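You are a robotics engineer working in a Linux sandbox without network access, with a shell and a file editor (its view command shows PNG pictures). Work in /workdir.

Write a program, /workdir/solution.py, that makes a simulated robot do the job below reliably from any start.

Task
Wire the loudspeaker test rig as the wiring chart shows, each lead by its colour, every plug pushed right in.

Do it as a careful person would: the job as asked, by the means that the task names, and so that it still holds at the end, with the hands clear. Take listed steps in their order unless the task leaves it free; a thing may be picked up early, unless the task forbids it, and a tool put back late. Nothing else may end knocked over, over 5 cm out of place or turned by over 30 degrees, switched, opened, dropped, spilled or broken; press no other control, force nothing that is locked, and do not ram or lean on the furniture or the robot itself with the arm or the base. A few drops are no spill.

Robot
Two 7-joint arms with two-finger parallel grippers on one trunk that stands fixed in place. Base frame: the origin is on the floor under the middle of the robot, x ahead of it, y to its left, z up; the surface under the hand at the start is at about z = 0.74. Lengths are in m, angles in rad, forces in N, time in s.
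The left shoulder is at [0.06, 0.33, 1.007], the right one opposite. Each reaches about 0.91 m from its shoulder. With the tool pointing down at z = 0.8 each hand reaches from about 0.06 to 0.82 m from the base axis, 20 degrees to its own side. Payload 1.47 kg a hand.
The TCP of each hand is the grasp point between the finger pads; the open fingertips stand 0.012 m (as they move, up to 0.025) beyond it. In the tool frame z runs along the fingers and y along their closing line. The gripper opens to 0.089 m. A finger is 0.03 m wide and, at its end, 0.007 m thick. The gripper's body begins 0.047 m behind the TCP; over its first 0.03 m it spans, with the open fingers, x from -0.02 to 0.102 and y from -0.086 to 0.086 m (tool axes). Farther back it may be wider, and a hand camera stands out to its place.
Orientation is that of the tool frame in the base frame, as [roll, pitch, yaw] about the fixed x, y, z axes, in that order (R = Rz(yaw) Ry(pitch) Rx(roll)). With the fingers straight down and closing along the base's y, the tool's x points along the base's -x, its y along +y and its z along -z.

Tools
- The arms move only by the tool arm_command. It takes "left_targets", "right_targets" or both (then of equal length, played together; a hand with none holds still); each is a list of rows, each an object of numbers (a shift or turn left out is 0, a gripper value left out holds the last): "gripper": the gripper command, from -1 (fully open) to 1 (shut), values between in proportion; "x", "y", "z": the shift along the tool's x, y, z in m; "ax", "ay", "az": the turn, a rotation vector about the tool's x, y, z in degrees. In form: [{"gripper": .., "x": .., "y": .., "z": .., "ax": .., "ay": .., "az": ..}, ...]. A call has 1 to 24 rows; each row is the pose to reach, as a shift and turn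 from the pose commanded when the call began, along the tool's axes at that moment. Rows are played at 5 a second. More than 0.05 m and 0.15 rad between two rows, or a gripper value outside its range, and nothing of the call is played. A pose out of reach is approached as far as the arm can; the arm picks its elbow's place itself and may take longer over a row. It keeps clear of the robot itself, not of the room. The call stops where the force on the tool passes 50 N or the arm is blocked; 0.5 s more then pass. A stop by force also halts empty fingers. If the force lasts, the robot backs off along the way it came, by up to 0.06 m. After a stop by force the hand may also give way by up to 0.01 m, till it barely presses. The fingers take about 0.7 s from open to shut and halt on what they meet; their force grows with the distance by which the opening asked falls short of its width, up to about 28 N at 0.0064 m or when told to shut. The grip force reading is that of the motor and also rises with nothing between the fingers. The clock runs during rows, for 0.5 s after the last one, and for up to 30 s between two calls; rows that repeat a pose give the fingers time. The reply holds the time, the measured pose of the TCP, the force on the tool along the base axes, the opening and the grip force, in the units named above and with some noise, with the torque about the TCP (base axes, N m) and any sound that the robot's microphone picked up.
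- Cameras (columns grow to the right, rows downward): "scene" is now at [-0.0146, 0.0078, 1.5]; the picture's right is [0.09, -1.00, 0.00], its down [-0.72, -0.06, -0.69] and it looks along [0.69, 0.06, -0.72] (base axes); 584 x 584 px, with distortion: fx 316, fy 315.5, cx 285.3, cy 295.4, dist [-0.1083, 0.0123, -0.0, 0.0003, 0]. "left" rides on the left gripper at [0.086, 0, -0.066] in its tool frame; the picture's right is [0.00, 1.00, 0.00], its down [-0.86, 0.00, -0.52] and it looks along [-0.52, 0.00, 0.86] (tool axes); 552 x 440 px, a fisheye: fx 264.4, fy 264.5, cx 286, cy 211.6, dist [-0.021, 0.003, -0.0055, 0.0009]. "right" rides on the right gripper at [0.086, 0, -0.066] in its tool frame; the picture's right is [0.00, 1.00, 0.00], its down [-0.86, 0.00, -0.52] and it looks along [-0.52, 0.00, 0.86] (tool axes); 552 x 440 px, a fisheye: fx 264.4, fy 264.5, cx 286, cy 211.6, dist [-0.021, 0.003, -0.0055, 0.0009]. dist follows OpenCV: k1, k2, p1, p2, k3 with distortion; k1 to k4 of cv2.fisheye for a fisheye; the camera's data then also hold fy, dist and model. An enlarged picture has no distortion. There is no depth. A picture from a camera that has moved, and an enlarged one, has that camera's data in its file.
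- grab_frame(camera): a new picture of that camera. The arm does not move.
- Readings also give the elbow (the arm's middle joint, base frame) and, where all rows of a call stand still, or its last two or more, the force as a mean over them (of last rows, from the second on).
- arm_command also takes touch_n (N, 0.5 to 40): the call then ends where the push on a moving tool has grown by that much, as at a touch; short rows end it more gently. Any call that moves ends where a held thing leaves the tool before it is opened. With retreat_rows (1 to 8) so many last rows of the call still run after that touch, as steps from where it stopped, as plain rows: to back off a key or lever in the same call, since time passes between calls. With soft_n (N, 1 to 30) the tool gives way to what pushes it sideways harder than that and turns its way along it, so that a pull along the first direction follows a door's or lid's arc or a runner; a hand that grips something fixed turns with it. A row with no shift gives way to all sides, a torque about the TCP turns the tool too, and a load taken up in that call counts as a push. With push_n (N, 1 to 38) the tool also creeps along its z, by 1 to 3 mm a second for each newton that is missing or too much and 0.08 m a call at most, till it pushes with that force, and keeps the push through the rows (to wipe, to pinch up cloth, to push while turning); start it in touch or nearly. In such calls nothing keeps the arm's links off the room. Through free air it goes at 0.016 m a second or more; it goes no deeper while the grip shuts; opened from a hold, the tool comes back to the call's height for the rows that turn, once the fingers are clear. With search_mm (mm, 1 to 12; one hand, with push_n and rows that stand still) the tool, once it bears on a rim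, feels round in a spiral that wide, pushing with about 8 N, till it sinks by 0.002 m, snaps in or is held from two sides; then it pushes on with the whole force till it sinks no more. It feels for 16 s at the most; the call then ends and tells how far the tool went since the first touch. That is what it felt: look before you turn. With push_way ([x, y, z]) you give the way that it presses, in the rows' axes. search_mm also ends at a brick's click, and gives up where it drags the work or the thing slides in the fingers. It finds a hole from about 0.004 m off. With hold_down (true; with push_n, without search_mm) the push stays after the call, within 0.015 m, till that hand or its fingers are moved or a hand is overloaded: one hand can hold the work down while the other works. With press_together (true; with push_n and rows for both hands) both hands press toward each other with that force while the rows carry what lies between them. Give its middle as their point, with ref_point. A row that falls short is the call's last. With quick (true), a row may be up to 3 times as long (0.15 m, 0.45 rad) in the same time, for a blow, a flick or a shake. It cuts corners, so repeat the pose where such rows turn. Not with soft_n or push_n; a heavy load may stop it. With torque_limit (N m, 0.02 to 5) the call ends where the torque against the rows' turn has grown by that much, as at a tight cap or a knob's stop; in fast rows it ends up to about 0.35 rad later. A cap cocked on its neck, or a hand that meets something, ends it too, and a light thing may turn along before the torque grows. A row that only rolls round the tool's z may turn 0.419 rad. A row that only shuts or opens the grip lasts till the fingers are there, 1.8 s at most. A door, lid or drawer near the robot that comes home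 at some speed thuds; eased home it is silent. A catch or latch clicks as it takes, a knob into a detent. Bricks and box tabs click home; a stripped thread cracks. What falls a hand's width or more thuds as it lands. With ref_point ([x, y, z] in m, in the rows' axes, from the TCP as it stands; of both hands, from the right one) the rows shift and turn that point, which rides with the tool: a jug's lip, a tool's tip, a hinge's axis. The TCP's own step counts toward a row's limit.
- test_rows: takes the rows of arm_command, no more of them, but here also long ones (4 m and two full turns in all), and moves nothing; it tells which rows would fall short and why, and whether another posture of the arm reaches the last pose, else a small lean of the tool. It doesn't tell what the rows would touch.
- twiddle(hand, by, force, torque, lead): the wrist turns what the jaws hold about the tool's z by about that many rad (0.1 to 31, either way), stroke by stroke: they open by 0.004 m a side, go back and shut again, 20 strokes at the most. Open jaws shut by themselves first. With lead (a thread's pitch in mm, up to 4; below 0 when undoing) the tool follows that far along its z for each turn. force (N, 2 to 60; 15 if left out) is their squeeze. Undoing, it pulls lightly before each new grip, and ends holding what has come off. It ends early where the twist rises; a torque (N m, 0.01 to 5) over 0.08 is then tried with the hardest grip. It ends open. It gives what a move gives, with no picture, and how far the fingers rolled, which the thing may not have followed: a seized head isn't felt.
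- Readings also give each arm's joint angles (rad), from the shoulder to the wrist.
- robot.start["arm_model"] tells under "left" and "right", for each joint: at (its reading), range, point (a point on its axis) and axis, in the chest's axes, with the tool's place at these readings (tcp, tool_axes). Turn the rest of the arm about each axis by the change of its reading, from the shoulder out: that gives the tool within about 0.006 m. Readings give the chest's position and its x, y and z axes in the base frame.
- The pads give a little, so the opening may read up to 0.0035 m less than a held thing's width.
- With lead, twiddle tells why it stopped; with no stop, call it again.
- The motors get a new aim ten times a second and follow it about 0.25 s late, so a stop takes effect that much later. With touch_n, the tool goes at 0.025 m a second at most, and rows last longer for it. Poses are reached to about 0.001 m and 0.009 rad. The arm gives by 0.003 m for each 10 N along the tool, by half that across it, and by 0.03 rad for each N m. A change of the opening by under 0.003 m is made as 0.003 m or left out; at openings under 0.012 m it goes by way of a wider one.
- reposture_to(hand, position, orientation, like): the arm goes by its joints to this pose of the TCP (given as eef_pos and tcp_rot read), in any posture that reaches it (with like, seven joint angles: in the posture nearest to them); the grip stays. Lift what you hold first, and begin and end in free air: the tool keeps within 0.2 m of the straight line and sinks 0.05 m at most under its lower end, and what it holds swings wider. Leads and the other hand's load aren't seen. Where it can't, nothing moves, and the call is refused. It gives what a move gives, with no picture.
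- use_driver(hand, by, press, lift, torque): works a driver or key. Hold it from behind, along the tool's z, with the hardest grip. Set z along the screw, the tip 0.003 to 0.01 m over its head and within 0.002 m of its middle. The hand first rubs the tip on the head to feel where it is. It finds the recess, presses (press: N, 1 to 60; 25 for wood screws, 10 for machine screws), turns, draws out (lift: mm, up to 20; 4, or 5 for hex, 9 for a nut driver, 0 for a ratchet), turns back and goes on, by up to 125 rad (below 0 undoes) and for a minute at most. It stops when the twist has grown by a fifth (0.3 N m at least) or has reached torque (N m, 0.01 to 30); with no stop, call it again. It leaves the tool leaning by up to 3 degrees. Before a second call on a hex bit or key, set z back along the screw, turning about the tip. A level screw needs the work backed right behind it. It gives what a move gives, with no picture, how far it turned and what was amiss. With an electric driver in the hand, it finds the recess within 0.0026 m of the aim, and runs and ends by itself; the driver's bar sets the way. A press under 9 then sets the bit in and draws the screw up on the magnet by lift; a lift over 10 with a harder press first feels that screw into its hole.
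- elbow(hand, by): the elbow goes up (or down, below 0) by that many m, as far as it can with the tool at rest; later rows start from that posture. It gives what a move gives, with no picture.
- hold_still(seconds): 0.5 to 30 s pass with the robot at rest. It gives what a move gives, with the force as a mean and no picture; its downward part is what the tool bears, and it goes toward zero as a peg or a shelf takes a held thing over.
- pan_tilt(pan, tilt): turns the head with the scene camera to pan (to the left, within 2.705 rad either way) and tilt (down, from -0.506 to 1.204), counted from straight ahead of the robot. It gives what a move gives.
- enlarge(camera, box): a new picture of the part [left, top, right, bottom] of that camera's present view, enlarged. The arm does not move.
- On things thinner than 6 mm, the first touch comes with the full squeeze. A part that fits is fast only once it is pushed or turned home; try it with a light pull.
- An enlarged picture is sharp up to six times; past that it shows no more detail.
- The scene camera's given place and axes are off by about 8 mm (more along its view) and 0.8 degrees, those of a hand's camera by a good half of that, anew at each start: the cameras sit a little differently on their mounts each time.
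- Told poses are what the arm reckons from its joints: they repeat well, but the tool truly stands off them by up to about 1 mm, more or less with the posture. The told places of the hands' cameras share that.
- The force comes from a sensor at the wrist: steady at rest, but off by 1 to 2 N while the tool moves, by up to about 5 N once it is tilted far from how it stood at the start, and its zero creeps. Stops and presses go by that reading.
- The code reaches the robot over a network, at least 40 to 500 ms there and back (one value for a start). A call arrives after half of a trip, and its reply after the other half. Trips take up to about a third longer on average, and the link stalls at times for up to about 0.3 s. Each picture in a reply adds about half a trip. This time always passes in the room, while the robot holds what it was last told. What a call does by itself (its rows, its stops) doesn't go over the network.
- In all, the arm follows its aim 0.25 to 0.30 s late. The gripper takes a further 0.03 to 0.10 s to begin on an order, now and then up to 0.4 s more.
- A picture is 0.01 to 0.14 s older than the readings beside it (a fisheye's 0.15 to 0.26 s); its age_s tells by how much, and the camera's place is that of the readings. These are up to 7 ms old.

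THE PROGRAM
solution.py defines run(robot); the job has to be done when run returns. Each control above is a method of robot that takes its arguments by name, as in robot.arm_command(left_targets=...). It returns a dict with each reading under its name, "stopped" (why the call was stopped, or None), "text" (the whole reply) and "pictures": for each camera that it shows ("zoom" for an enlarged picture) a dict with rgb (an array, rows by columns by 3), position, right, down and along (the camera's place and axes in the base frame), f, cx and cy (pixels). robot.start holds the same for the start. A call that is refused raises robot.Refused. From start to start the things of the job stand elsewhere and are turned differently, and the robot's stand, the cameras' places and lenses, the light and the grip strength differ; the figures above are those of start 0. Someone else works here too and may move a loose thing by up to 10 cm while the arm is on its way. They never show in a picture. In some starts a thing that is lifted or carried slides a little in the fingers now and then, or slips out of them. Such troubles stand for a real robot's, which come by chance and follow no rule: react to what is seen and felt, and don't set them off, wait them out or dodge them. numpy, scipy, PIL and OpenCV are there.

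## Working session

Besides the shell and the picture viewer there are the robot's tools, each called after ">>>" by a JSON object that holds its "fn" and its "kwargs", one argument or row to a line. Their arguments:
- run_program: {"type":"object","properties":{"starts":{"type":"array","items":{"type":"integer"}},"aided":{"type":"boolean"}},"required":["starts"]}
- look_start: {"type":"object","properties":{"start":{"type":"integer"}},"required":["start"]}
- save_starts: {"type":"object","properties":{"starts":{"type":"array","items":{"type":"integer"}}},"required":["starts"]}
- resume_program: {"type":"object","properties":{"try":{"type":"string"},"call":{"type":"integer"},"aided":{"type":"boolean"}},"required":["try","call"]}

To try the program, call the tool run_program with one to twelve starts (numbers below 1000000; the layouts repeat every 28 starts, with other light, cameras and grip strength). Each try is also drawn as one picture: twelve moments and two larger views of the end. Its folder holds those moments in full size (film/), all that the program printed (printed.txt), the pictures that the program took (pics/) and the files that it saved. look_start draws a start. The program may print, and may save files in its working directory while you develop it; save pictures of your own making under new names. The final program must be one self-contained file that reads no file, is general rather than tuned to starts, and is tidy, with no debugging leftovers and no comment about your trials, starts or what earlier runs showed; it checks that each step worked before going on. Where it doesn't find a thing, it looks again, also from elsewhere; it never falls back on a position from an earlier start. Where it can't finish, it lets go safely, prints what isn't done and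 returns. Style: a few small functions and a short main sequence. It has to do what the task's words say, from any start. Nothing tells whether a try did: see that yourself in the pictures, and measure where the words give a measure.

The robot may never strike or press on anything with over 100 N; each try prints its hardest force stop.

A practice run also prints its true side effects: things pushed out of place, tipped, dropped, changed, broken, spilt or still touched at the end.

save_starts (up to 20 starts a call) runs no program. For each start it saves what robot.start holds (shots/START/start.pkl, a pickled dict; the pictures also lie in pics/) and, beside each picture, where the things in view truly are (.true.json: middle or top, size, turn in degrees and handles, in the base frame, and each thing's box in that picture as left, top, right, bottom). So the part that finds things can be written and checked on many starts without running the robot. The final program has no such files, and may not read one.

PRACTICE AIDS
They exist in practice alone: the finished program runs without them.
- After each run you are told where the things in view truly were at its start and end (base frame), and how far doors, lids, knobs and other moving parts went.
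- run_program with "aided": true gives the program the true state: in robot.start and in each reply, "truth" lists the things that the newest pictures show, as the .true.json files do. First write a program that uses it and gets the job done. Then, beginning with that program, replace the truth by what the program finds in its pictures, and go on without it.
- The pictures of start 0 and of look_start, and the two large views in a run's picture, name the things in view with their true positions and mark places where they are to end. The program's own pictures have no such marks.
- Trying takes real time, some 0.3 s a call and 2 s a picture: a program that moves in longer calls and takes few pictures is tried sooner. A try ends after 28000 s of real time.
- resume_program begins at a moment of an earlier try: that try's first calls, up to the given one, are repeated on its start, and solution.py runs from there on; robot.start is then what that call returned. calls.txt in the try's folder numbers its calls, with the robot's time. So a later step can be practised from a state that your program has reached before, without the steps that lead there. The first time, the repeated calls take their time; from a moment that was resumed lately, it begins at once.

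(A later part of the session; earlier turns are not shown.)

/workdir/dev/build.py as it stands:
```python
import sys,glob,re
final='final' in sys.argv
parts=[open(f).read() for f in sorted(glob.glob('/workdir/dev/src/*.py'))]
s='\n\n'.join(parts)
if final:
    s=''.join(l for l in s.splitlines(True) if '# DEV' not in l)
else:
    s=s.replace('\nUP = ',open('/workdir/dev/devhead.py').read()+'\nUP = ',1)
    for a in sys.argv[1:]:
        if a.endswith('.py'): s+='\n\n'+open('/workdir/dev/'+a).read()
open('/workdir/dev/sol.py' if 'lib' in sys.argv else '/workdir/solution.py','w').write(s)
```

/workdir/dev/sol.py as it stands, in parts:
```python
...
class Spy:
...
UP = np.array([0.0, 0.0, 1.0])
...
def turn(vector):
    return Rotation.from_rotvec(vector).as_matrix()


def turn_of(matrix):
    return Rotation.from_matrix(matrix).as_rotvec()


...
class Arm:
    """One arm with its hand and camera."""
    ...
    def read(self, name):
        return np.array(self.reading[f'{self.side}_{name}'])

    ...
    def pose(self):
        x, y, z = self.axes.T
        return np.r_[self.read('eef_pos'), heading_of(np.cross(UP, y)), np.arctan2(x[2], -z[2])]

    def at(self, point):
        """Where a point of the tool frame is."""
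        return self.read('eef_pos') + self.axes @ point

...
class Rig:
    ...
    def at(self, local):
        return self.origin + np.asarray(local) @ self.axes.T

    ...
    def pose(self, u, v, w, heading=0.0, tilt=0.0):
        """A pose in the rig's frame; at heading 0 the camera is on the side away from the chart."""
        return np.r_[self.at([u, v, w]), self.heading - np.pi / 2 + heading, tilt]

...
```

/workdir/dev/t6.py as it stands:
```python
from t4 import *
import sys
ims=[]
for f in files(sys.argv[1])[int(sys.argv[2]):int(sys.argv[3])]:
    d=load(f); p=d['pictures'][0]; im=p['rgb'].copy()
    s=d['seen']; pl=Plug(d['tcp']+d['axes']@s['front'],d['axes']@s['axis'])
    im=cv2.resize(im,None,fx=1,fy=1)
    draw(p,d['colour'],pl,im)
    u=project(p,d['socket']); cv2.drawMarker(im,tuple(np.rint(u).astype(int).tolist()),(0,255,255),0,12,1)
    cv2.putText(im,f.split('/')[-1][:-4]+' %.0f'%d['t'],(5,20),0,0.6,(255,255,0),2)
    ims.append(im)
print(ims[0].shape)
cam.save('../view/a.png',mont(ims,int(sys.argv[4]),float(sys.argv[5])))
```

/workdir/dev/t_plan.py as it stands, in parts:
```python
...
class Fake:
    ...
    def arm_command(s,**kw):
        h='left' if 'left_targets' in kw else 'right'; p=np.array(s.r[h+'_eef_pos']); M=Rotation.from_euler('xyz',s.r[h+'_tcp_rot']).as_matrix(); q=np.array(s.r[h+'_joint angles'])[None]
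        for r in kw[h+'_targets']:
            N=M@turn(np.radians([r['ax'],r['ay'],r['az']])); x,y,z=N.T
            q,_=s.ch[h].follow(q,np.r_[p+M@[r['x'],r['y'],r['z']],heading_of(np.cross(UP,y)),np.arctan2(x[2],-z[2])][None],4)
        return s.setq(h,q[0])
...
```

View /workdir/view/a.png

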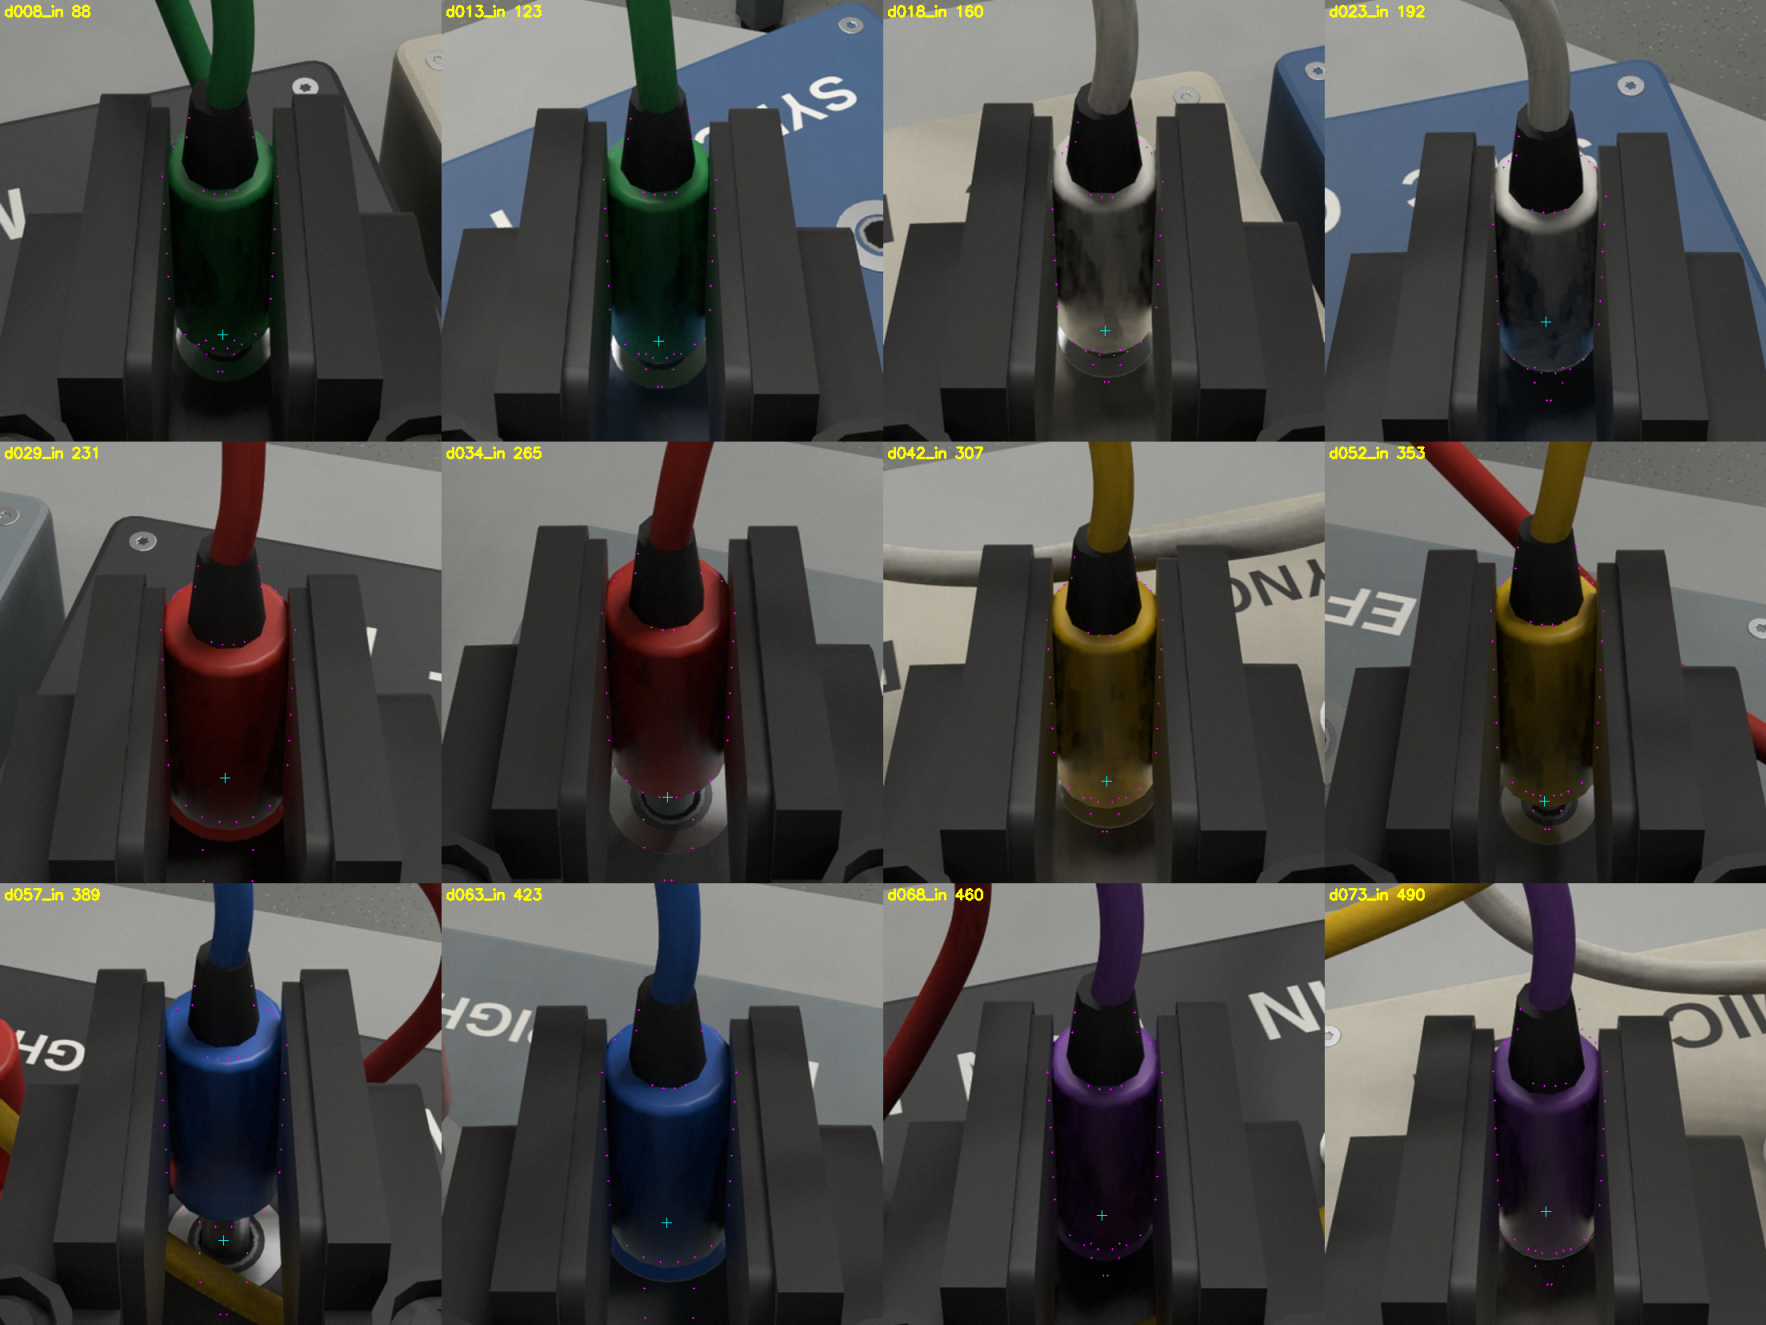

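```bash
cd /workdir; sed -n 44,52p runs/011_start3/calls.txt | cut -c1-600; ls runs/011_start3/pics | head -5; ls runs/011_start3/pics | wc -l; cat dev/e6.py | head -60
```

```text
44 80.9 s enlarge
45 82.1 s arm_command
46 84.2 s arm_command
47 86.4 s arm_command
48 88.0 s arm_command
49 88.1 s enlarge
50 90.0 s arm_command
51 91.4 s arm_command
52 92.6 s arm_command
000_left.json
000_left.png
000_right.json
000_right.png
000_scene.json
240
def run(robot):
    robot = Spy(robot)
    rig = find_rig(robot)
    left, right = Arm(robot, 'left'), Arm(robot, 'right')
    arm, idle = (right, left) if rig.heading < -0.4 else (left, right)
    park(idle, rig)
    go_home(arm, rig)
    calibrate(arm, rig)
    log(rig.local(rig.sockets) * 1000)
    arm.move(rig.home)
    pics = [arm.look(rig.at([[u, 0.05, -0.04], [u + 0.24, 0.3, -0.04]]), 0) for u in (-0.07, 0.12, 0.31)]
    pics.append(remount(robot.grab_frame(camera=arm.side)['pictures'][arm.side], arm.mount_error))
    truth = robot.grab_frame(camera='scene').get('truth')
    dump('home', pictures=pics, origin=rig.origin, heading=rig.heading, things=truth)
    arm.move(rig.pose(0.22, 0.12, 0.23, 0, 0.6))
    dump('chart', pictures=[arm.look(rig.at([[-0.04, 0.4, 0.12], [0.52, 0.4, 0.12]]), 0)], origin=rig.origin, heading=rig.heading)
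    arm.move(rig.home)
    for u, v, h in ((0.03, 0.15, 1.5), (0.40, 0.15, -1.2 if arm is left else 1.5)):
        pics = []
        for w, dv in ((0.09, 0.06), (0.04, 0)):
            way = [rig.home, rig.pose(u, v + dv, w, h, -0.2)]
            if w == 0.09:
                try: set_out(arm, rig, [way])
                except Trouble: break
            arm.move(way[1])
            pics.append(arm.look(rig.at([[u - 0.06, v - 0.06, -0.04], [u + 0.06, v + 0.06, -0.04]]), 0))
        dump('close', pictures=pics, origin=rig.origin, heading=rig.heading, things=truth)
        arm.move(rig.home)
    if arm is left:
        arm.move(rig.pose(0.15, 0.10, 0.2, -1.3, 0), gap=0.012)
        for k in range(2):
            r = robot.grab_frame(camera='scene')['pictures']['scene']
            px = project(r, arm.at([0, 0, -0.08]))
            z = robot.enlarge(camera='scene', box=np.r_[px - 80, px + 80].astype(int).tolist())['pictures']['zoom']
            dump('body', pictures=[z], pose=arm.pose, q=arm.read('joint angles'))
            if k == 0: arm.move(rig.pose(0.15, 0.05, 0.1, -0.3, 0), rig.pose(0.15, 0.05, 0.1, -0.3, 1.3))
```

```bash
cd /workdir/dev; cat > e7.py <<'E'
def run(robot):
    robot = Spy(robot)
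    arm = Arm.__new__(Arm); arm.robot, arm.side, arm.reading = robot, 'left', robot.start
    p0, R0 = arm.pose[:3], arm.axes
    h = arm.pose[3]; H = turn(h * UP)   # x: toward camera side, y: closing line
    def show(tag):
        print(tag, 'dp', ((arm.pose[:3] - p0) @ H * 1000).round(2), 'rot', np.degrees(turn_of(arm.axes @ R0.T) @ H).round(2), 'F', (arm.read('force') @ H).round(1), 'M', (arm.read('moment') @ H).round(3), arm.reading.get('heard'), arm.reading['stopped'])
    def step(v, n=2, **kw):
        s = (H @ np.array(v) / 1000) @ arm.axes
        arm.reading = robot.arm_command(left_targets=[dict(x=s[0], y=s[1], z=s[2])] * n, **kw)
    print(np.degrees(arm.pose[3:]))
    show('start')
    for k in range(8):
        step([0, 0, -1.5]); show(f'down {k}')
    for v in [1, 0, 0], [1, 0, 0], [-2, 0, 0], [-1, 0, 0], [-1, 0, 0], [2, 0, 0], [0, 1, 0], [0, 1, 0], [0, -2, 0], [0, -1, 0], [0, -1, 0], [0, 2, 0]:
        step(v); show(f'side {v}')
E
python3 build.py e7.py
```

```text
(no output)
```

>>> {"fn": "resume_program", "kwargs": {
  "try": "011_start3",
  "call": 46
}}

```text
start 3: the program ran to its end; ended at 105 s after 20 calls; force stops 0; side effects: rig green lead a is still touched; picture: runs/012_start3/film.png
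truly, at the start (base frame, m): green lead middle [0.47, 0.12, 0.743]; green plug middle [0.277, 0.117, 0.746], turned -92.0 degrees; green plug middle [0.663, 0.125, 0.746], turned 93.0 degrees; white lead middle [0.521, 0.155, 0.743]; white plug middle [0.328, 0.147, 0.746], turned -90.0 degrees; white plug middle [0.714, 0.164, 0.746], turned 95.0 degrees; red lead middle [0.547, 0.195, 0.743]; red plug middle [0.346, 0.195, 0.747], turned -93.0 degrees; red plug middle [0.748, 0.195, 0.747], turned 92.0 degrees; yellow lead middle [0.523, 0.225, 0.743]; yellow plug middle [0.33, 0.225, 0.746], turned 102.0 degrees; blue lead middle [0.547, 0.255, 0.743]; blue plug middle [0.346, 0.255, 0.747], turned -94.0 degrees; blue plug middle [0.748, 0.255, 0.747], turned 93.0 degrees; purple lead middle [0.527, 0.286, 0.743]; purple plug middle [0.334, 0.286, 0.746], turned 102.0 degrees
truly, at the end (base frame, m): green lead middle [0.555, 0.06, 0.789]; green plug middle [0.528, 0.016, 0.803], turned -103.0 degrees; green plug middle [0.684, 0.124, 0.746], turned -91.0 degrees; white lead middle [0.521, 0.155, 0.743]; white plug middle [0.328, 0.147, 0.746], turned -90.0 degrees; white plug middle [0.714, 0.164, 0.746], turned 95.0 degrees; red lead middle [0.547, 0.195, 0.743]; red plug middle [0.346, 0.195, 0.747], turned -93.0 degrees; yellow lead middle [0.523, 0.225, 0.743]; yellow plug middle [0.33, 0.225, 0.746], turned 102.0 degrees; blue lead middle [0.547, 0.255, 0.743]; blue plug middle [0.346, 0.255, 0.747], turned -94.0 degrees; purple lead middle [0.527, 0.286, 0.743]; purple plug middle [0.334, 0.286, 0.746], turned 102.0 degrees; purple plug middle [0.72, 0.287, 0.746], turned 96.0 degrees; charger box middle [0.875, -0.002, 0.758], turned 88.0 degrees
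p [0. 0. 0.] rot [0. 0. 0.] F [-0.5  0.9 -0.5] M [ 0.015 -0.058 -0.01 ] None stopped in row 6 (left hand): the force on the tool changed by as much as was asked; the commanded pose now lies on the row's line, as far along as the tool got
down 0 dp [-0.12  0.07 -0.1 ] rot [-0.   -0.11 -0.06] F [-1.2 -0.3  2.4] M [-0.021 -0.078 -0.03 ] None None
down 1 dp [-0.1  -0.03 -0.1 ] rot [ 0.16 -0.18 -0.02] F [-2.3 -0.4  6. ] M [-0.031 -0.153 -0.02 ] None None
down 2 dp [-0.27  0.24 -1.8 ] rot [ 0.02 -0.17 -0.18] F [-1.7 -1.3  4.5] M [-0.048 -0.168 -0.03 ] None None
down 3 dp [-0.12  0.07 -2.9 ] rot [ 0.15 -0.18 -0.08] F [-2.4 -0.7  5.9] M [-0.026 -0.173 -0.01 ] None None
down 4 dp [-0.22  0.04 -3.2 ] rot [ 0.15 -0.29 -0.08] F [-2.8 -1.4  7.8] M [-0.06  -0.202 -0.04 ] None None
down 5 dp [-0.1   0.39 -3.9 ] rot [ 0.08 -0.52 -0.3 ] F [-2.5 -3.  10.7] M [-0.132 -0.242 -0.1  ] None None
down 6 dp [ 0.21  0.37 -4.1 ] rot [ 0.2  -0.58 -0.2 ] F [-3.6 -3.2 13.3] M [-0.124 -0.312 -0.1  ] None None
down 7 dp [ 0.35  0.61 -4.3 ] rot [ 0.13 -0.81 -0.36] F [-4.  -5.1 15.8] M [-0.171 -0.367 -0.13 ] None None
side [1, 0, 0] dp [ 0.38  0.52 -4.3 ] rot [ 0.2  -0.69 -0.31] F [-4.6 -4.4 16. ] M [-0.162 -0.364 -0.11 ] None None
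side [1, 0, 0] dp [ 0.72  0.4  -4.4 ] rot [ 0.13 -0.69 -0.36] F [-5.7 -5.7 16.4] M [-0.185 -0.391 -0.14 ] None None
side [-2, 0, 0] dp [ 0.72  0.4  -4.5 ] rot [ 0.17 -0.81 -0.37] F [-3.2 -4.3 15.6] M [-0.156 -0.383 -0.09 ] None None
side [-1, 0, 0] dp [ 0.75  0.3  -4.5 ] rot [ 0.28 -0.92 -0.15] F [-1.6 -2.5 14.9] M [-0.11  -0.402 -0.08 ] None None
side [-1, 0, 0] dp [ 0.72  0.4  -4.6 ] rot [ 0.19 -0.86 -0.37] F [-1.6 -3.7 15.2] M [-0.134 -0.429 -0.1  ] None None
side [2, 0, 0] dp [ 0.75  0.3  -4.6 ] rot [ 0.19 -0.86 -0.37] F [-3.1 -4.2 15.7] M [-0.136 -0.419 -0.1  ] None None
side [0, 1, 0] dp [ 0.67  0.59 -4.6 ] rot [ 0.01 -0.86 -0.46] F [-4.4 -7.  17. ] M [-0.217 -0.389 -0.16 ] None None
side [0, 1, 0] dp [ 0.77  0.62 -4.6 ] rot [ 0.01 -0.86 -0.46] F [-4.4 -7.  16.9] M [-0.221 -0.411 -0.15 ] None None
side [0, -2, 0] dp [ 0.72  0.4  -4.6 ] rot [ 0.17 -0.92 -0.31] F [-3.4 -4.2 15.8] M [-0.163 -0.437 -0.12 ] None None
side [0, -1, 0] dp [ 0.77  0.21 -4.6 ] rot [ 0.26 -0.75 -0.26] F [-3.3 -2.7 15.1] M [-0.124 -0.426 -0.08 ] None None
side [0, -1, 0] dp [ 0.82  0.01 -4.7 ] rot [ 0.49 -0.82 -0.06] F [-2.   0.2 14. ] M [-0.018 -0.398 -0.02 ] None None
side [0, 2, 0] dp [ 0.77  0.21 -4.7 ] rot [ 0.26 -0.81 -0.32] F [-3.  -3.7 15.4] M [-0.117 -0.414 -0.11 ] None None
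```

```bash
cd /workdir/dev; cat > e7.py <<'E'
def run(robot):
    robot = Spy(robot)
    arm = Arm.__new__(Arm); arm.robot, arm.side, arm.reading = robot, 'left', robot.start
    p0, R0 = arm.pose[:3], arm.axes
    h = arm.pose[3]; H = turn(h * UP)   # x: toward camera side, y: closing line
    mouth = np.array([0.5276, 0.0165, 0.7865])
    front = np.array([-0.0177, -0.0006, 0.0252]); m0 = arm.at(front) - 0.0098 * UP; f0 = arm.at(front)
    F0, M0 = np.array([0.7, 0.6, -0.7]), None
    def show(tag):
        F, M = arm.read('force') - F0, arm.read('moment')
        res = M - np.cross(m0 - 0.004 * UP - arm.pose[:3], F)
        print(tag, 'df', ((arm.at(front) - f0) @ H * 1000).round(1), 'rot', np.degrees(turn_of(arm.axes @ R0.T) @ H).round(1), 'F', (F @ H).round(1), 'Mres', (res @ H).round(2), arm.reading.get('heard'))
    def step(v, r=(0, 0, 0), n=2, **kw):
        s = (H @ np.array(v) / 1000) @ arm.axes; a = (H @ np.array(r)) @ arm.axes
        arm.reading = robot.arm_command(left_targets=[dict(x=s[0], y=s[1], z=s[2], ax=a[0], ay=a[1], az=a[2])] * n, ref_point=((m0 - 0.004 * UP - arm.pose[:3]) @ arm.axes).tolist(), **kw)
    show('start')
    for k in range(2):
        step([0, 0, -5]); show(f'down {k}')
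    for k in range(7):
        step([0, 0, -0.7], [0, -1, 0]); show(f'pitch {k}')
        if arm.reading.get('heard'): break
E
python3 build.py e7.py
```

```text
(no output)
```

>>> {"fn": "resume_program", "kwargs": {
  "try": "011_start3",
  "call": 46
}}

```text
start 3: the program ran to its end; ended at 93 s after 9 calls; force stops 0; side effects: rig green lead a is still touched; picture: runs/013_start3/film.png
truly, at the start (base frame, m): green lead middle [0.47, 0.12, 0.743]; green plug middle [0.277, 0.117, 0.746], turned -92.0 degrees; green plug middle [0.663, 0.125, 0.746], turned 93.0 degrees; white lead middle [0.521, 0.155, 0.743]; white plug middle [0.328, 0.147, 0.746], turned -90.0 degrees; white plug middle [0.714, 0.164, 0.746], turned 95.0 degrees; red lead middle [0.547, 0.195, 0.743]; red plug middle [0.346, 0.195, 0.747], turned -93.0 degrees; red plug middle [0.748, 0.195, 0.747], turned 92.0 degrees; yellow lead middle [0.523, 0.225, 0.743]; yellow plug middle [0.33, 0.225, 0.746], turned 102.0 degrees; blue lead middle [0.547, 0.255, 0.743]; blue plug middle [0.346, 0.255, 0.747], turned -94.0 degrees; blue plug middle [0.748, 0.255, 0.747], turned 93.0 degrees; purple lead middle [0.527, 0.286, 0.743]; purple plug middle [0.334, 0.286, 0.746], turned 102.0 degrees
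truly, at the end (base frame, m): green lead middle [0.555, 0.061, 0.79]; green plug middle [0.528, 0.018, 0.803], turned -102.0 degrees; white lead middle [0.521, 0.155, 0.743]; white plug middle [0.328, 0.147, 0.746], turned -90.0 degrees; red lead middle [0.547, 0.195, 0.743]; red plug middle [0.346, 0.195, 0.747], turned -93.0 degrees; red plug middle [0.748, 0.195, 0.747], turned 92.0 degrees; yellow lead middle [0.523, 0.225, 0.743]; yellow plug middle [0.33, 0.225, 0.746], turned 102.0 degrees; blue lead middle [0.547, 0.255, 0.743]; blue plug middle [0.346, 0.255, 0.747], turned -94.0 degrees; purple lead middle [0.527, 0.286, 0.743]; purple plug middle [0.334, 0.286, 0.746], turned 102.0 degrees; charger box middle [0.875, -0.002, 0.758], turned 88.0 degrees; fan box middle [0.875, 0.12, 0.752], turned 90.0 degrees; wiring chart middle [0.508, 0.418, 0.873], turned -1.0 degrees
start df [0. 0. 0.] rot [0. 0. 0.] F [0.2 0.4 0.2] Mres [ 0.   -0.05 -0.02] None
down 0 df [-0.4  0.  -2. ] rot [ 0.1 -0.2  0. ] F [-1.3 -0.9  5.4] Mres [ 0.   -0.04 -0.  ] None
down 1 df [ 0.5  0.2 -3.4] rot [ 0.1 -0.5 -0.2] F [-2.  -3.6 11. ] Mres [-0.02 -0.14 -0.04] None
pitch 0 df [ 0.6  0.3 -4.4] rot [ 0.1 -1.7  0. ] F [-1.9 -3.5 12.9] Mres [-0.01 -0.09 -0.  ] None
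pitch 1 df [ 0.8  0.3 -4.6] rot [ 0.2 -2.5 -0.1] F [-2.1 -3.4 13.9] Mres [ 0.   -0.08  0.01] None
pitch 2 df [ 0.9  0.3 -4.4] rot [ 0.3 -3.7 -0.2] F [-2.2 -3.4 14.3] Mres [-0.01 -0.1  -0.02] None
pitch 3 df [ 0.6  0.3 -4.7] rot [ 0.2 -4.6 -0.1] F [-1.3 -2.8 14.9] Mres [ 0.01 -0.08  0.02] None
pitch 4 df [ 0.7  0.3 -4.8] rot [ 0.5 -5.4 -0.4] F [-1.1 -2.8 14.7] Mres [-0.   -0.07  0.01] None
pitch 5 df [ 0.4  0.5 -5. ] rot [ 0.1 -6.8 -0.1] F [-1.8 -4.5 17.4] Mres [ 0.   -0.04  0.01] None
pitch 6 df [ 1.   0.2 -5.3] rot [ 0.2 -8.  -0.6] F [-1.3 -4.4 17.2] Mres [ 0.01 -0.04  0.01] None
```

```bash
cd /workdir/dev; cat > e7.py <<'E'
def run(robot):
    robot = Spy(robot)
    arm = Arm.__new__(Arm); arm.robot, arm.side, arm.reading = robot, 'left', robot.start
    p0, R0 = arm.pose[:3], arm.axes
    h = arm.pose[3]; H = turn(h * UP)   # x: toward camera side, y: closing line
    front = np.array([-0.0177, -0.0006, 0.0252]); f0 = arm.at(front); m0 = f0 - 0.018 * UP
    arm.reading = robot.hold_still(seconds=0.5)
    F0, M0 = arm.read('force'), arm.read('moment')
    print(F0 @ H, M0 @ H)
    def sense():
        F, M = arm.read('force') - F0, arm.read('moment') - M0
        return F @ H, (M - np.cross(m0 - 0.004 * UP - arm.pose[:3], F)) @ H
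    def show(tag):
        F, M = sense()
        print(tag, 'df', ((arm.at(front) - f0) @ H * 1000 + [0, 0, 4]).round(1), 'rot', np.degrees(turn_of(arm.axes @ R0.T) @ H).round(1), 'F', F.round(1), 'Mres', M.round(2), arm.reading.get('heard'))
    def step(v, r=(0, 0, 0), n=3, **kw):
        s = (H @ np.array(v) / 1000) @ arm.axes; a = (H @ np.array(r)) @ arm.axes
        arm.reading = robot.arm_command(left_targets=[dict(x=s[0], y=s[1], z=s[2], ax=a[0], ay=a[1], az=a[2])] * n, ref_point=((m0 - 0.004 * UP - arm.pose[:3]) @ arm.axes).tolist(), **kw)
    show('start')
    for k in range(4):
        step([0, 0, -2]); show(f'down {k}')
    for k in range(12):
        F, M = sense()
        step([0.7 * F[0], 0.5 * F[1], -np.clip(0.5 * (17 - F[2]), -2, 2.5)]); show(f'loop {k}')
        if arm.reading.get('heard'): break
E
python3 build.py e7.py
```

```text
(no output)
```

>>> {"fn": "resume_program", "kwargs": {
  "try": "011_start3",
  "call": 45
}}

```text
start 3: the program ran to its end; ended at 103 s after 17 calls; force stops 0; side effects: rig green lead a is still touched; picture: runs/014_start3/film.png
truly, at the start (base frame, m): green lead middle [0.47, 0.12, 0.743]; green plug middle [0.277, 0.117, 0.746], turned -92.0 degrees; green plug middle [0.663, 0.125, 0.746], turned 93.0 degrees; white lead middle [0.521, 0.155, 0.743]; white plug middle [0.328, 0.147, 0.746], turned -90.0 degrees; white plug middle [0.714, 0.164, 0.746], turned 95.0 degrees; red lead middle [0.547, 0.195, 0.743]; red plug middle [0.346, 0.195, 0.747], turned -93.0 degrees; red plug middle [0.748, 0.195, 0.747], turned 92.0 degrees; yellow lead middle [0.523, 0.225, 0.743]; yellow plug middle [0.33, 0.225, 0.746], turned 102.0 degrees; blue lead middle [0.547, 0.255, 0.743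]; blue plug middle [0.346, 0.255, 0.747], turned -94.0 degrees; blue plug middle [0.748, 0.255, 0.747], turned 93.0 degrees; purple lead middle [0.527, 0.286, 0.743]; purple plug middle [0.334, 0.286, 0.746], turned 102.0 degrees
truly, at the end (base frame, m): green lead middle [0.555, 0.061, 0.789]; green plug middle [0.528, 0.017, 0.803], turned -103.0 degrees; green plug middle [0.684, 0.124, 0.746], turned -91.0 degrees; white lead middle [0.521, 0.155, 0.743]; white plug middle [0.328, 0.147, 0.746], turned -90.0 degrees; white plug middle [0.714, 0.164, 0.746], turned 95.0 degrees; red lead middle [0.547, 0.195, 0.743]; red plug middle [0.346, 0.195, 0.747], turned -93.0 degrees; yellow lead middle [0.523, 0.225, 0.743]; yellow plug middle [0.33, 0.225, 0.746], turned 102.0 degrees; blue lead middle [0.547, 0.255, 0.743]; blue plug middle [0.346, 0.255, 0.747], turned -94.0 degrees; purple lead middle [0.527, 0.286, 0.743]; purple plug middle [0.334, 0.286, 0.746], turned 102.0 degrees; purple plug middle [0.72, 0.287, 0.746], turned 96.0 degrees; charger box middle [0.875, -0.002, 0.758], turned 88.0 degrees
[-0.9527  0.4716 -0.7   ] [-0.0156 -0.0972 -0.03  ]
start df [0.  0.  4.1] rot [0. 0. 0.] F [0. 0. 0.] Mres [0. 0. 0.] None
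down 0 df [-0.2  0.1  2.2] rot [0. 0. 0.] F [ 0.2 -0.   0.2] Mres [0.   0.05 0.01] None
down 1 df [-0.2  0.  -0.1] rot [0. 0. 0.] F [0.3 0.1 0.2] Mres [-0.    0.05 -0.02] None
down 2 df [-0.4  0.6 -1.6] rot [ 0.2 -0.1  0. ] F [-0.2  2.1  1.5] Mres [0.01 0.04 0.03] None
down 3 df [-0.5  0.9 -2.5] rot [ 0.2 -0.1  0. ] F [-0.8  2.1  3.4] Mres [0.03 0.05 0.05] None
loop 0 df [-0.1  1.  -3.9] rot [ 0.1 -0.3 -0.1] F [-1.1 -0.2  6.9] Mres [0.03 0.03 0.03] None
loop 1 df [-0.1  1.2 -6.6] rot [ 0.1 -0.3 -0.1] F [ 0.3 -0.7  5.7] Mres [0.05 0.05 0.06] None
loop 2 df [-0.1  1.1 -7.3] rot [ 0.2 -0.5 -0.1] F [-0.8 -0.7  9.3] Mres [0.03 0.05 0.04] None
loop 3 df [-0.3  0.9 -7.8] rot [ 0.3 -0.6 -0.3] F [-1.7 -1.8 12.6] Mres [0.02 0.02 0.02] None
loop 4 df [-0.4  0.8 -8.2] rot [ 0.5 -0.9 -0.3] F [ 0.1 -0.2 14.5] Mres [ 0.03 -0.    0.03] None
loop 5 df [-0.1  1.  -8.5] rot [ 0.5 -1.  -0.2] F [-0.  -0.2 16.5] Mres [ 0.01  0.01 -0.02] None
loop 6 df [-0.   0.9 -8.6] rot [ 0.5 -1.  -0.3] F [-0.2 -0.6 17.2] Mres [0.03 0.01 0.03] None
loop 7 df [-0.   0.9 -8.7] rot [ 0.5 -1.  -0.3] F [-0.1 -0.4 17.1] Mres [ 0.02 -0.    0.02] None
loop 8 df [ 0.1  1.  -8.7] rot [ 0.5 -1.  -0.3] F [-0.1 -0.4 17. ] Mres [ 0.02 -0.01  0.02] None
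loop 9 df [ 0.1  1.  -8.8] rot [ 0.5 -1.  -0.3] F [ 0.  -0.1 16.8] Mres [ 0.02 -0.    0.  ] None
loop 10 df [ 0.1  0.9 -8.8] rot [ 0.5 -1.  -0.3] F [ 0.2 -0.1 16.7] Mres [0.03 0.01 0.01] None
loop 11 df [ 0.2  0.9 -8.9] rot [ 0.5 -1.  -0.3] F [ 0.2 -0.1 16.7] Mres [0.01 0.02 0.  ] None
```

```bash
cd /workdir; for r in 011_start3 011_start5 011_start10; do echo $r; grep -E ">>|enter|push|seating" runs/$r/log.txt | cut -c1-110 | sed 's/^\[[^]]*\]//' | tail -n +$([ $r = 011_start3 ] && echo 52 || echo 1) | head -70; done; ls runs/00[5-9]_start1 runs/008_start3
```

```text
011_start3
   seating blue 10 0.4 0.55
 >> purple plug 0 socket 6 heading -15 -0.5
   enter True depth 4.0 [ 0.2 -0.4  0.7] off [ 0.4132 -0.1604 -3.968 ]
   push False depth 8.7 [-2.4  2.1 15.1] None
   push True depth 14.9 [ 2.5 -3.2 -6.2] snap
   seating purple 6 0.8 0.68
 >> purple plug 0 socket 4 heading -15 -0.5
   enter False depth 5.7 [-0.3  0.5  3.5] off [-0.1041  0.0356 -5.7171]
   push False depth 15.4 [-2.5  2.2 10. ] snap
   seating purple 4 -1.2 0.6
011_start5
 >> green plug 1 socket 1 heading -15 0.3
   enter True depth -2.9 [0.  0.  0.1] off [ 1.1605 -0.5006  2.9156]
   enter True depth -3.1 [0.1 0.5 0.3] off [-0.1344  0.1186  3.1317]
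   enter True depth -2.9 [-0.1  0.5  0.1] off [-0.3157  0.2882  2.9267]
   enter True depth -3.7 [ 0.1 -0.1  0.2] off [ 0.2267 -0.7163  3.685 ]
 TROUBLE the green plug did not enter its socket
 >> green plug 0 socket 1 heading -30 0.3
   enter True depth -2.0 [0.  0.1 0.4] off [-0.1575  0.4044  2.0445]
   enter True depth -2.5 [0.3 0.4 1. ] off [0.2279 0.1149 2.4565]
   enter True depth -2.7 [0.4 0.5 0.7] off [-0.2816  0.3252  2.7374]
   enter True depth -2.8 [0.3 0.6 0.7] off [ 0.515  -0.4162  2.7802]
 TROUBLE the green plug did not enter its socket
 >> white plug 0 socket 2 heading -15 -0.5
   enter True depth -5.1 [ 2.4  0.3 -7.4] off [-0.5642 -4.6078  5.1379]
   enter True depth -6.7 [ 2.  -0.9 -6.2] off [ 0.8854 -0.0854  6.6616]
   enter True depth -4.0 [ 1.1 -1.  -4.3] off [ 0.5175 -1.2004  4.0055]
   enter True depth -1.9 [-0.2  0.1  0.1] off [-0.2116 -0.7199  1.9227]
 TROUBLE the white plug did not enter its socket
 >> white plug 0 socket 0 heading -30 0.3
   enter False depth 5.4 [-0.2  1.1  4.9] off [ 0.0164  0.1073 -5.3754]
   push True depth 12.0 [-0.1 -0.6 -3.9] None
   push False depth 12.7 [-0.4  2.7 11.7] None
   seating white 0 2.4 0.42
 >> red plug 1 socket 8 heading 15 0.3
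   enter False depth 7.5 [ 0.   0.2 -0.2] off [ 0.1308  0.2607 -7.4881]
   push True depth 18.0 [ 0.  -0.2 -0.2] None
   push True depth 19.4 [-1.   0.6  0.4] None
   seating red 8 10.4 0.79
 >> red plug 0 socket 11 heading 15 -0.5
   enter False depth 7.5 [0.2 0.2 0.7] off [ 0.4502 -0.1969 -7.5227]
   push True depth 17.3 [ 0.5 -0.1  2. ] None
   push False depth 18.1 [-8.6  5.7 18.6] None
   seating red 11 11.2 0.71
 >> yellow plug 0 socket 3 heading -15 -0.5
   enter True depth -3.4 [ 1.2 -0.6 -2.7] off [-0.1864 -0.1569  3.3723]
   enter True depth 1.4 [ 0.1 -0.6 -0.5] off [ 0.1261 -0.0708 -1.4424]
   enter True depth 2.1 [ 0.2 -0.5 -0.1] off [-0.1337 -0.4294 -2.1298]
   enter True depth -1.0 [-0.2  0.   0.1] off [-0.2976 -0.3666  0.9674]
 TROUBLE the yellow plug did not enter its socket
 >> yellow plug 0 socket 3 heading -15 0.3
   enter True depth -1.6 [ 0.2 -0.3  0.2] off [-0.1681 -0.3797  1.5583]
   enter True depth -1.4 [0.  0.2 0.3] off [-0.9909 -0.3893  1.3944]
   enter True depth 4.4 [ 1.  -0.9 -3.9] off [ 0.1741  0.62   -4.4428]
   push True depth 6.0 [ 0.2  0.5 -1.3] None
   push False depth 7.2 [-3.7  5.8 22.6] None
   seating yellow 3 5.6 0.74
 >> blue plug 1 socket 7 heading 15 -0.5
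   enter False depth 7.9 [0.  0.4 0.2] off [ 0.0643  0.2332 -7.8926]
   push True depth 14.9 [-0.6  0.6  0.7] None
   push True depth 16.5 [-1.4  2.1  1.9] None
   seating blue 7 12.8 0.8
 >> blue plug 0 socket 10 heading 15 0.3
   enter False depth 6.9 [ 0.   0.4 -0.3] off [-0.324   0.2676 -6.8781]
   push True depth 17.3 [-0.1  0.1  0. ] None
   push False depth 20.8 [-9.2  5.8 17. ] None
   seating blue 10 8.0 0.72
 >> purple plug 1 socket 6 heading -15 0.3
   enter False depth 5.9 [-1.4  1.6  4.9] off [-0.0094  0.386  -5.9036]
   push True depth 11.2 [ 0.8 -1.3 -7. ] snap
   seating purple 6 2.0 0.68
 >> purple plug 0 socket 4 heading -15 0.3
   enter False depth 5.1 [1.2 1.  4.6] off [ 0.1249  0.743  -5.0521]
   push True depth 7.6 [0.4 0.3 1.4] None
   push False depth 10.2 [-1.5  3.  15.8] None
   seating purple 4 2.6 0.62
011_start10
 >> green plug 0 socket 5 heading -15 0.3
   enter True depth 3.8 [ 0.  -0.1  0.6] off [-0.4864  0.0483 -3.8016]
   push True depth 8.8 [-0.2 -1.5  0.2] None
   push False depth 9.1 [-3.5  2.6 18.7] None
   seating green 5 5.8 0.73
 >> green plug 0 socket 1 heading -30 0.3
runs/005_start1:
calls.txt
film
film.png
pics
printed.txt
solution.py

runs/006_start1:
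calls.txt
film
film.png
pics
printed.txt
solution.py

runs/007_start1:
calls.txt
film
film.png
pics
printed.txt
solution.py

runs/008_start1:
calls.txt
film
film.png
pics
printed.txt
solution.py

runs/008_start3:
calls.txt
film
film.png
pics
printed.txt
solution.py

runs/009_start1:
calls.txt
film
film.png
log.txt
pics
printed.txt
solution.py
```

```bash
cd /workdir/dev; python3 - <<'E'
s=open('e7.py').read()
s=s.replace("for k in range(12):","for k in range(16):").replace("-np.clip(0.5 * (17 - F[2]), -2, 2.5)","-np.clip(0.5 * (40 - F[2]), -2, 2)").replace("""    for k in range(4):
        step([0, 0, -2]); show(f'down {k}')""","    step([0, 0, -9], n=4)")
s=s.replace("[0.7 * F[0], 0.5 * F[1],","[0.7 * F[0] - 0.3, 0.5 * F[1] - 0.4,")
open('e7.py','w').write(s)
E
python3 build.py e7.py
```

```text
(no output)
```

>>> {"fn": "resume_program", "kwargs": {
  "try": "011_start3",
  "call": 45
}}

```text
start 3: the program ran to its end; ended at 96 s after 11 calls; force stops 0; side effects: rig green lead a is still touched; rig green lead is still touched; picture: runs/015_start3/film.png
truly, at the start (base frame, m): green lead middle [0.47, 0.12, 0.743]; green plug middle [0.277, 0.117, 0.746], turned -92.0 degrees; green plug middle [0.663, 0.125, 0.746], turned 93.0 degrees; white lead middle [0.521, 0.155, 0.743]; white plug middle [0.328, 0.147, 0.746], turned -90.0 degrees; white plug middle [0.714, 0.164, 0.746], turned 95.0 degrees; red lead middle [0.547, 0.195, 0.743]; red plug middle [0.346, 0.195, 0.747], turned -93.0 degrees; red plug middle [0.748, 0.195, 0.747], turned 92.0 degrees; yellow lead middle [0.523, 0.225, 0.743]; yellow plug middle [0.33, 0.225, 0.746], turned 102.0 degrees; blue lead middle [0.547, 0.255, 0.743]; blue plug middle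 [0.346, 0.255, 0.747], turned -94.0 degrees; blue plug middle [0.748, 0.255, 0.747], turned 93.0 degrees; purple lead middle [0.527, 0.286, 0.743]; purple plug middle [0.334, 0.286, 0.746], turned 102.0 degrees
truly, at the end (base frame, m): green lead middle [0.555, 0.06, 0.788]; green plug middle [0.528, 0.017, 0.798], turned -104.0 degrees; white lead middle [0.521, 0.155, 0.743]; white plug middle [0.328, 0.147, 0.746], turned -90.0 degrees; red lead middle [0.547, 0.195, 0.743]; red plug middle [0.346, 0.195, 0.747], turned -93.0 degrees; red plug middle [0.748, 0.195, 0.747], turned 92.0 degrees; yellow lead middle [0.523, 0.225, 0.743]; yellow plug middle [0.33, 0.225, 0.746], turned 102.0 degrees; blue lead middle [0.547, 0.255, 0.743]; blue plug middle [0.346, 0.255, 0.747], turned -94.0 degrees; purple lead middle [0.527, 0.286, 0.743]; purple plug middle [0.334, 0.286, 0.746], turned 102.0 degrees; charger box middle [0.875, -0.002, 0.758], turned 88.0 degrees; fan box middle [0.875, 0.12, 0.752], turned 90.0 degrees; wiring chart middle [0.508, 0.418, 0.873], turned -1.0 degrees
[-0.9527  0.4716 -0.7   ] [-0.0156 -0.0972 -0.03  ]
start df [0.  0.  4.1] rot [0. 0. 0.] F [0. 0. 0.] Mres [0. 0. 0.] None
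loop 0 df [-0.2  0.8 -3.9] rot [ 0.3 -0.4 -0.1] F [-0.2  0.4  6.7] Mres [0.05 0.06 0.06] None
loop 1 df [-0.1  0.6 -6.2] rot [ 0.2 -0.4 -0. ] F [ 0.3 -0.4  5.3] Mres [0.04 0.01 0.07] None
loop 2 df [-0.1  0.8 -7.2] rot [ 0.5 -0.5 -0. ] F [0.5 1.  7.7] Mres [0.05 0.04 0.08] None
loop 3 df [ 0.1  0.9 -7.7] rot [ 0.4 -0.6 -0.1] F [-1.1 -0.6 10.5] Mres [0.02 0.02 0.02] None
loop 4 df [ 0.1  0.9 -7.8] rot [ 0.6 -0.8 -0.1] F [ 0.9  1.  11.7] Mres [0.03 0.01 0.03] None
loop 5 df [-0.2  1.  -8.5] rot [ 0.6 -0.9 -0.1] F [ 0.1  0.  15.2] Mres [0.02 0.03 0.02] None
loop 6 df [-0.3  0.9 -8.9] rot [ 0.6 -1.  -0.3] F [-0.8 -1.  18.1] Mres [ 0.01  0.   -0.01] None
loop 7 df [ 0.1  1.  -9.7] rot [ 0.9 -1.2 -0.1] F [ 0.   0.6 20.5] Mres [0.03 0.01 0.03] None
loop 8 df [ -0.    0.8 -13.5] rot [ 0.7 -1.1 -0.1] F [ 1.3  1.4 16.5] Mres [0.01 0.03 0.01] snap
```

```bash
cd /workdir/dev; grep -E "aim|enter|located|down|gripped|>>" ../runs/011_start5/log.txt | head -34 | cut -c1-175; python3 t6.py '011_start5/d0[0-2]*_[ar]im.pkl' 0 12 4 0.8
```

```text
[65.5 #29 c18] >> green plug 1 socket 1 heading -15 0.3
[75.0 #33 c18]   located 0.64 [516.1717 119.2896   6.5047] head 1 dip 0 moved [-0.8285  1.2895 -1.4953]
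[80.8 #35 c19]   down True high -0.1 lowest 0.8 [0.3 0.  0.9]
[83.5 #37 c19]   gripped 0.0119 28.0 [ 0.6 -0.2  0.2]
[92.4 #41 c19]   aim 0.59 [-16.591    0.2973  24.9589] lean 12.4 moved [ 1.6927  0.2973 -2.7215] ring 0.35 None [ 2.5  0.  -0.8]
[94.5 #43 c19]   aim 0.62 [-15.7946  -0.0108  24.1143] lean 12.7 moved [ 0.7964 -0.3081 -0.8446] ring 0.37 None [ 2.4 -0.1 -0.9]
[98.4 #45 c19]   enter True depth -2.9 [0.  0.  0.1] off [ 1.1605 -0.5006  2.9156]
[101.8 #49 c19]   aim 0.61 [-15.3113   0.087   24.0192] lean 12.2 moved [ 0.4832  0.0978 -0.0951] ring 0.36 None [ 2.5 -0.1 -0.8]
[105.6 #51 c19]   enter True depth -3.1 [0.1 0.5 0.3] off [-0.1344  0.1186  3.1317]
[108.9 #55 c19]   aim 0.59 [-15.4823   0.1286  23.7131] lean 12.1 moved [-0.1709  0.0416 -0.3061] ring 0.34 None [ 2.5 -0.2 -1. ]
[112.7 #57 c19]   enter True depth -2.9 [-0.1  0.5  0.1] off [-0.3157  0.2882  2.9267]
[116.1 #61 c19]   aim 0.63 [-15.2117   0.1194  23.5503] lean 12.1 moved [ 0.2706 -0.0092 -0.1629] ring 0.36 None [ 2.4 -0.2 -1.2]
[120.0 #63 c20]   enter True depth -3.7 [ 0.1 -0.1  0.2] off [ 0.2267 -0.7163  3.685 ]
[121.9 #65 c20] TROUBLE the green plug did not enter its socket
[130.5 #72 c20] >> green plug 0 socket 1 heading -30 0.3
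[138.9 #76 c21]   located 0.7 [ 51.0549 113.676    5.1362] head 174 dip 3 moved [ 1.786  -1.055  -2.8638]
[144.4 #78 c21]   down True high -0.7 lowest 0.8 [-1.   0.6  0.5]
[146.9 #80 c21]   gripped 0.0119 28.1 [-1.1  0.4  0.4]
[156.1 #84 c22]   aim 0.55 [-16.1279   0.3019  25.7368] lean 16.5 moved [ 2.3989  0.3019 -1.5051] ring 0.66 [0.0983 0.1492 0.    ] [ 1.4  0.3 -0.9]
[158.3 #86 c22]   aim 0.6 [-15.2665   0.6412  24.6454] lean 15.3 moved [ 0.8614  0.3394 -1.0915] ring 0.41 None [ 1.4  0.  -0.9]
[162.2 #88 c22]   enter True depth -2.0 [0.  0.1 0.4] off [-0.1575  0.4044  2.0445]
[165.7 #92 c22]   aim 0.6 [-15.1068   0.5642  23.9049] lean 14.1 moved [ 0.1596 -0.0771 -0.7405] ring 0.31 None [ 1.1  0.1 -1.2]
[169.6 #94 c22]   enter True depth -2.5 [0.3 0.4 1. ] off [0.2279 0.1149 2.4565]
[172.9 #98 c22]   aim 0.56 [-14.873    0.5763  24.308 ] lean 15.6 moved [0.2338 0.0122 0.4031] ring 0.27 None [ 1.8  0.2 -1.1]
[176.8 #100 c22]   enter True depth -2.7 [0.4 0.5 0.7] off [-0.2816  0.3252  2.7374]
[180.1 #104 c22]   aim 0.61 [-14.8224   0.1607  23.8212] lean 14.5 moved [ 0.0506 -0.4156 -0.4868] ring 0.32 None [ 1.3  0.2 -1.3]
[183.9 #106 c22]   enter True depth -2.8 [0.3 0.6 0.7] off [ 0.515  -0.4162  2.7802]
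[186.0 #108 c22] TROUBLE the green plug did not enter its socket
[203.1 #122 c24] >> white plug 0 socket 2 heading -15 -0.5
[212.2 #126 c25]   located 0.69 [-24.0967 132.0777   5.962 ] head -178 dip 2 moved [ 0.9033  0.0779 -2.038 ]
[218.1 #128 c25]   down True high -0.7 lowest 0.8 [-0.9  0.6  1.2]
[221.2 #130 c25]   gripped 0.0119 27.9 [-0.9  0.5  0.2]
[231.1 #134 c26]   aim 0.58 [-9.6849  0.2732 34.1851] lean 38.3 moved [8.0909 0.2732 6.9942] ring 0.34 None [ 2.3  0.  -0.9]
[233.9 #136 c26]   aim 0.51 [-6.7629  0.1748 29.2194] lean 34.8 moved [ 2.922  -0.0984 -4.9656] ring 0.25 None [ 2.  -0.3 -1. ]
(552, 552, 3)
```

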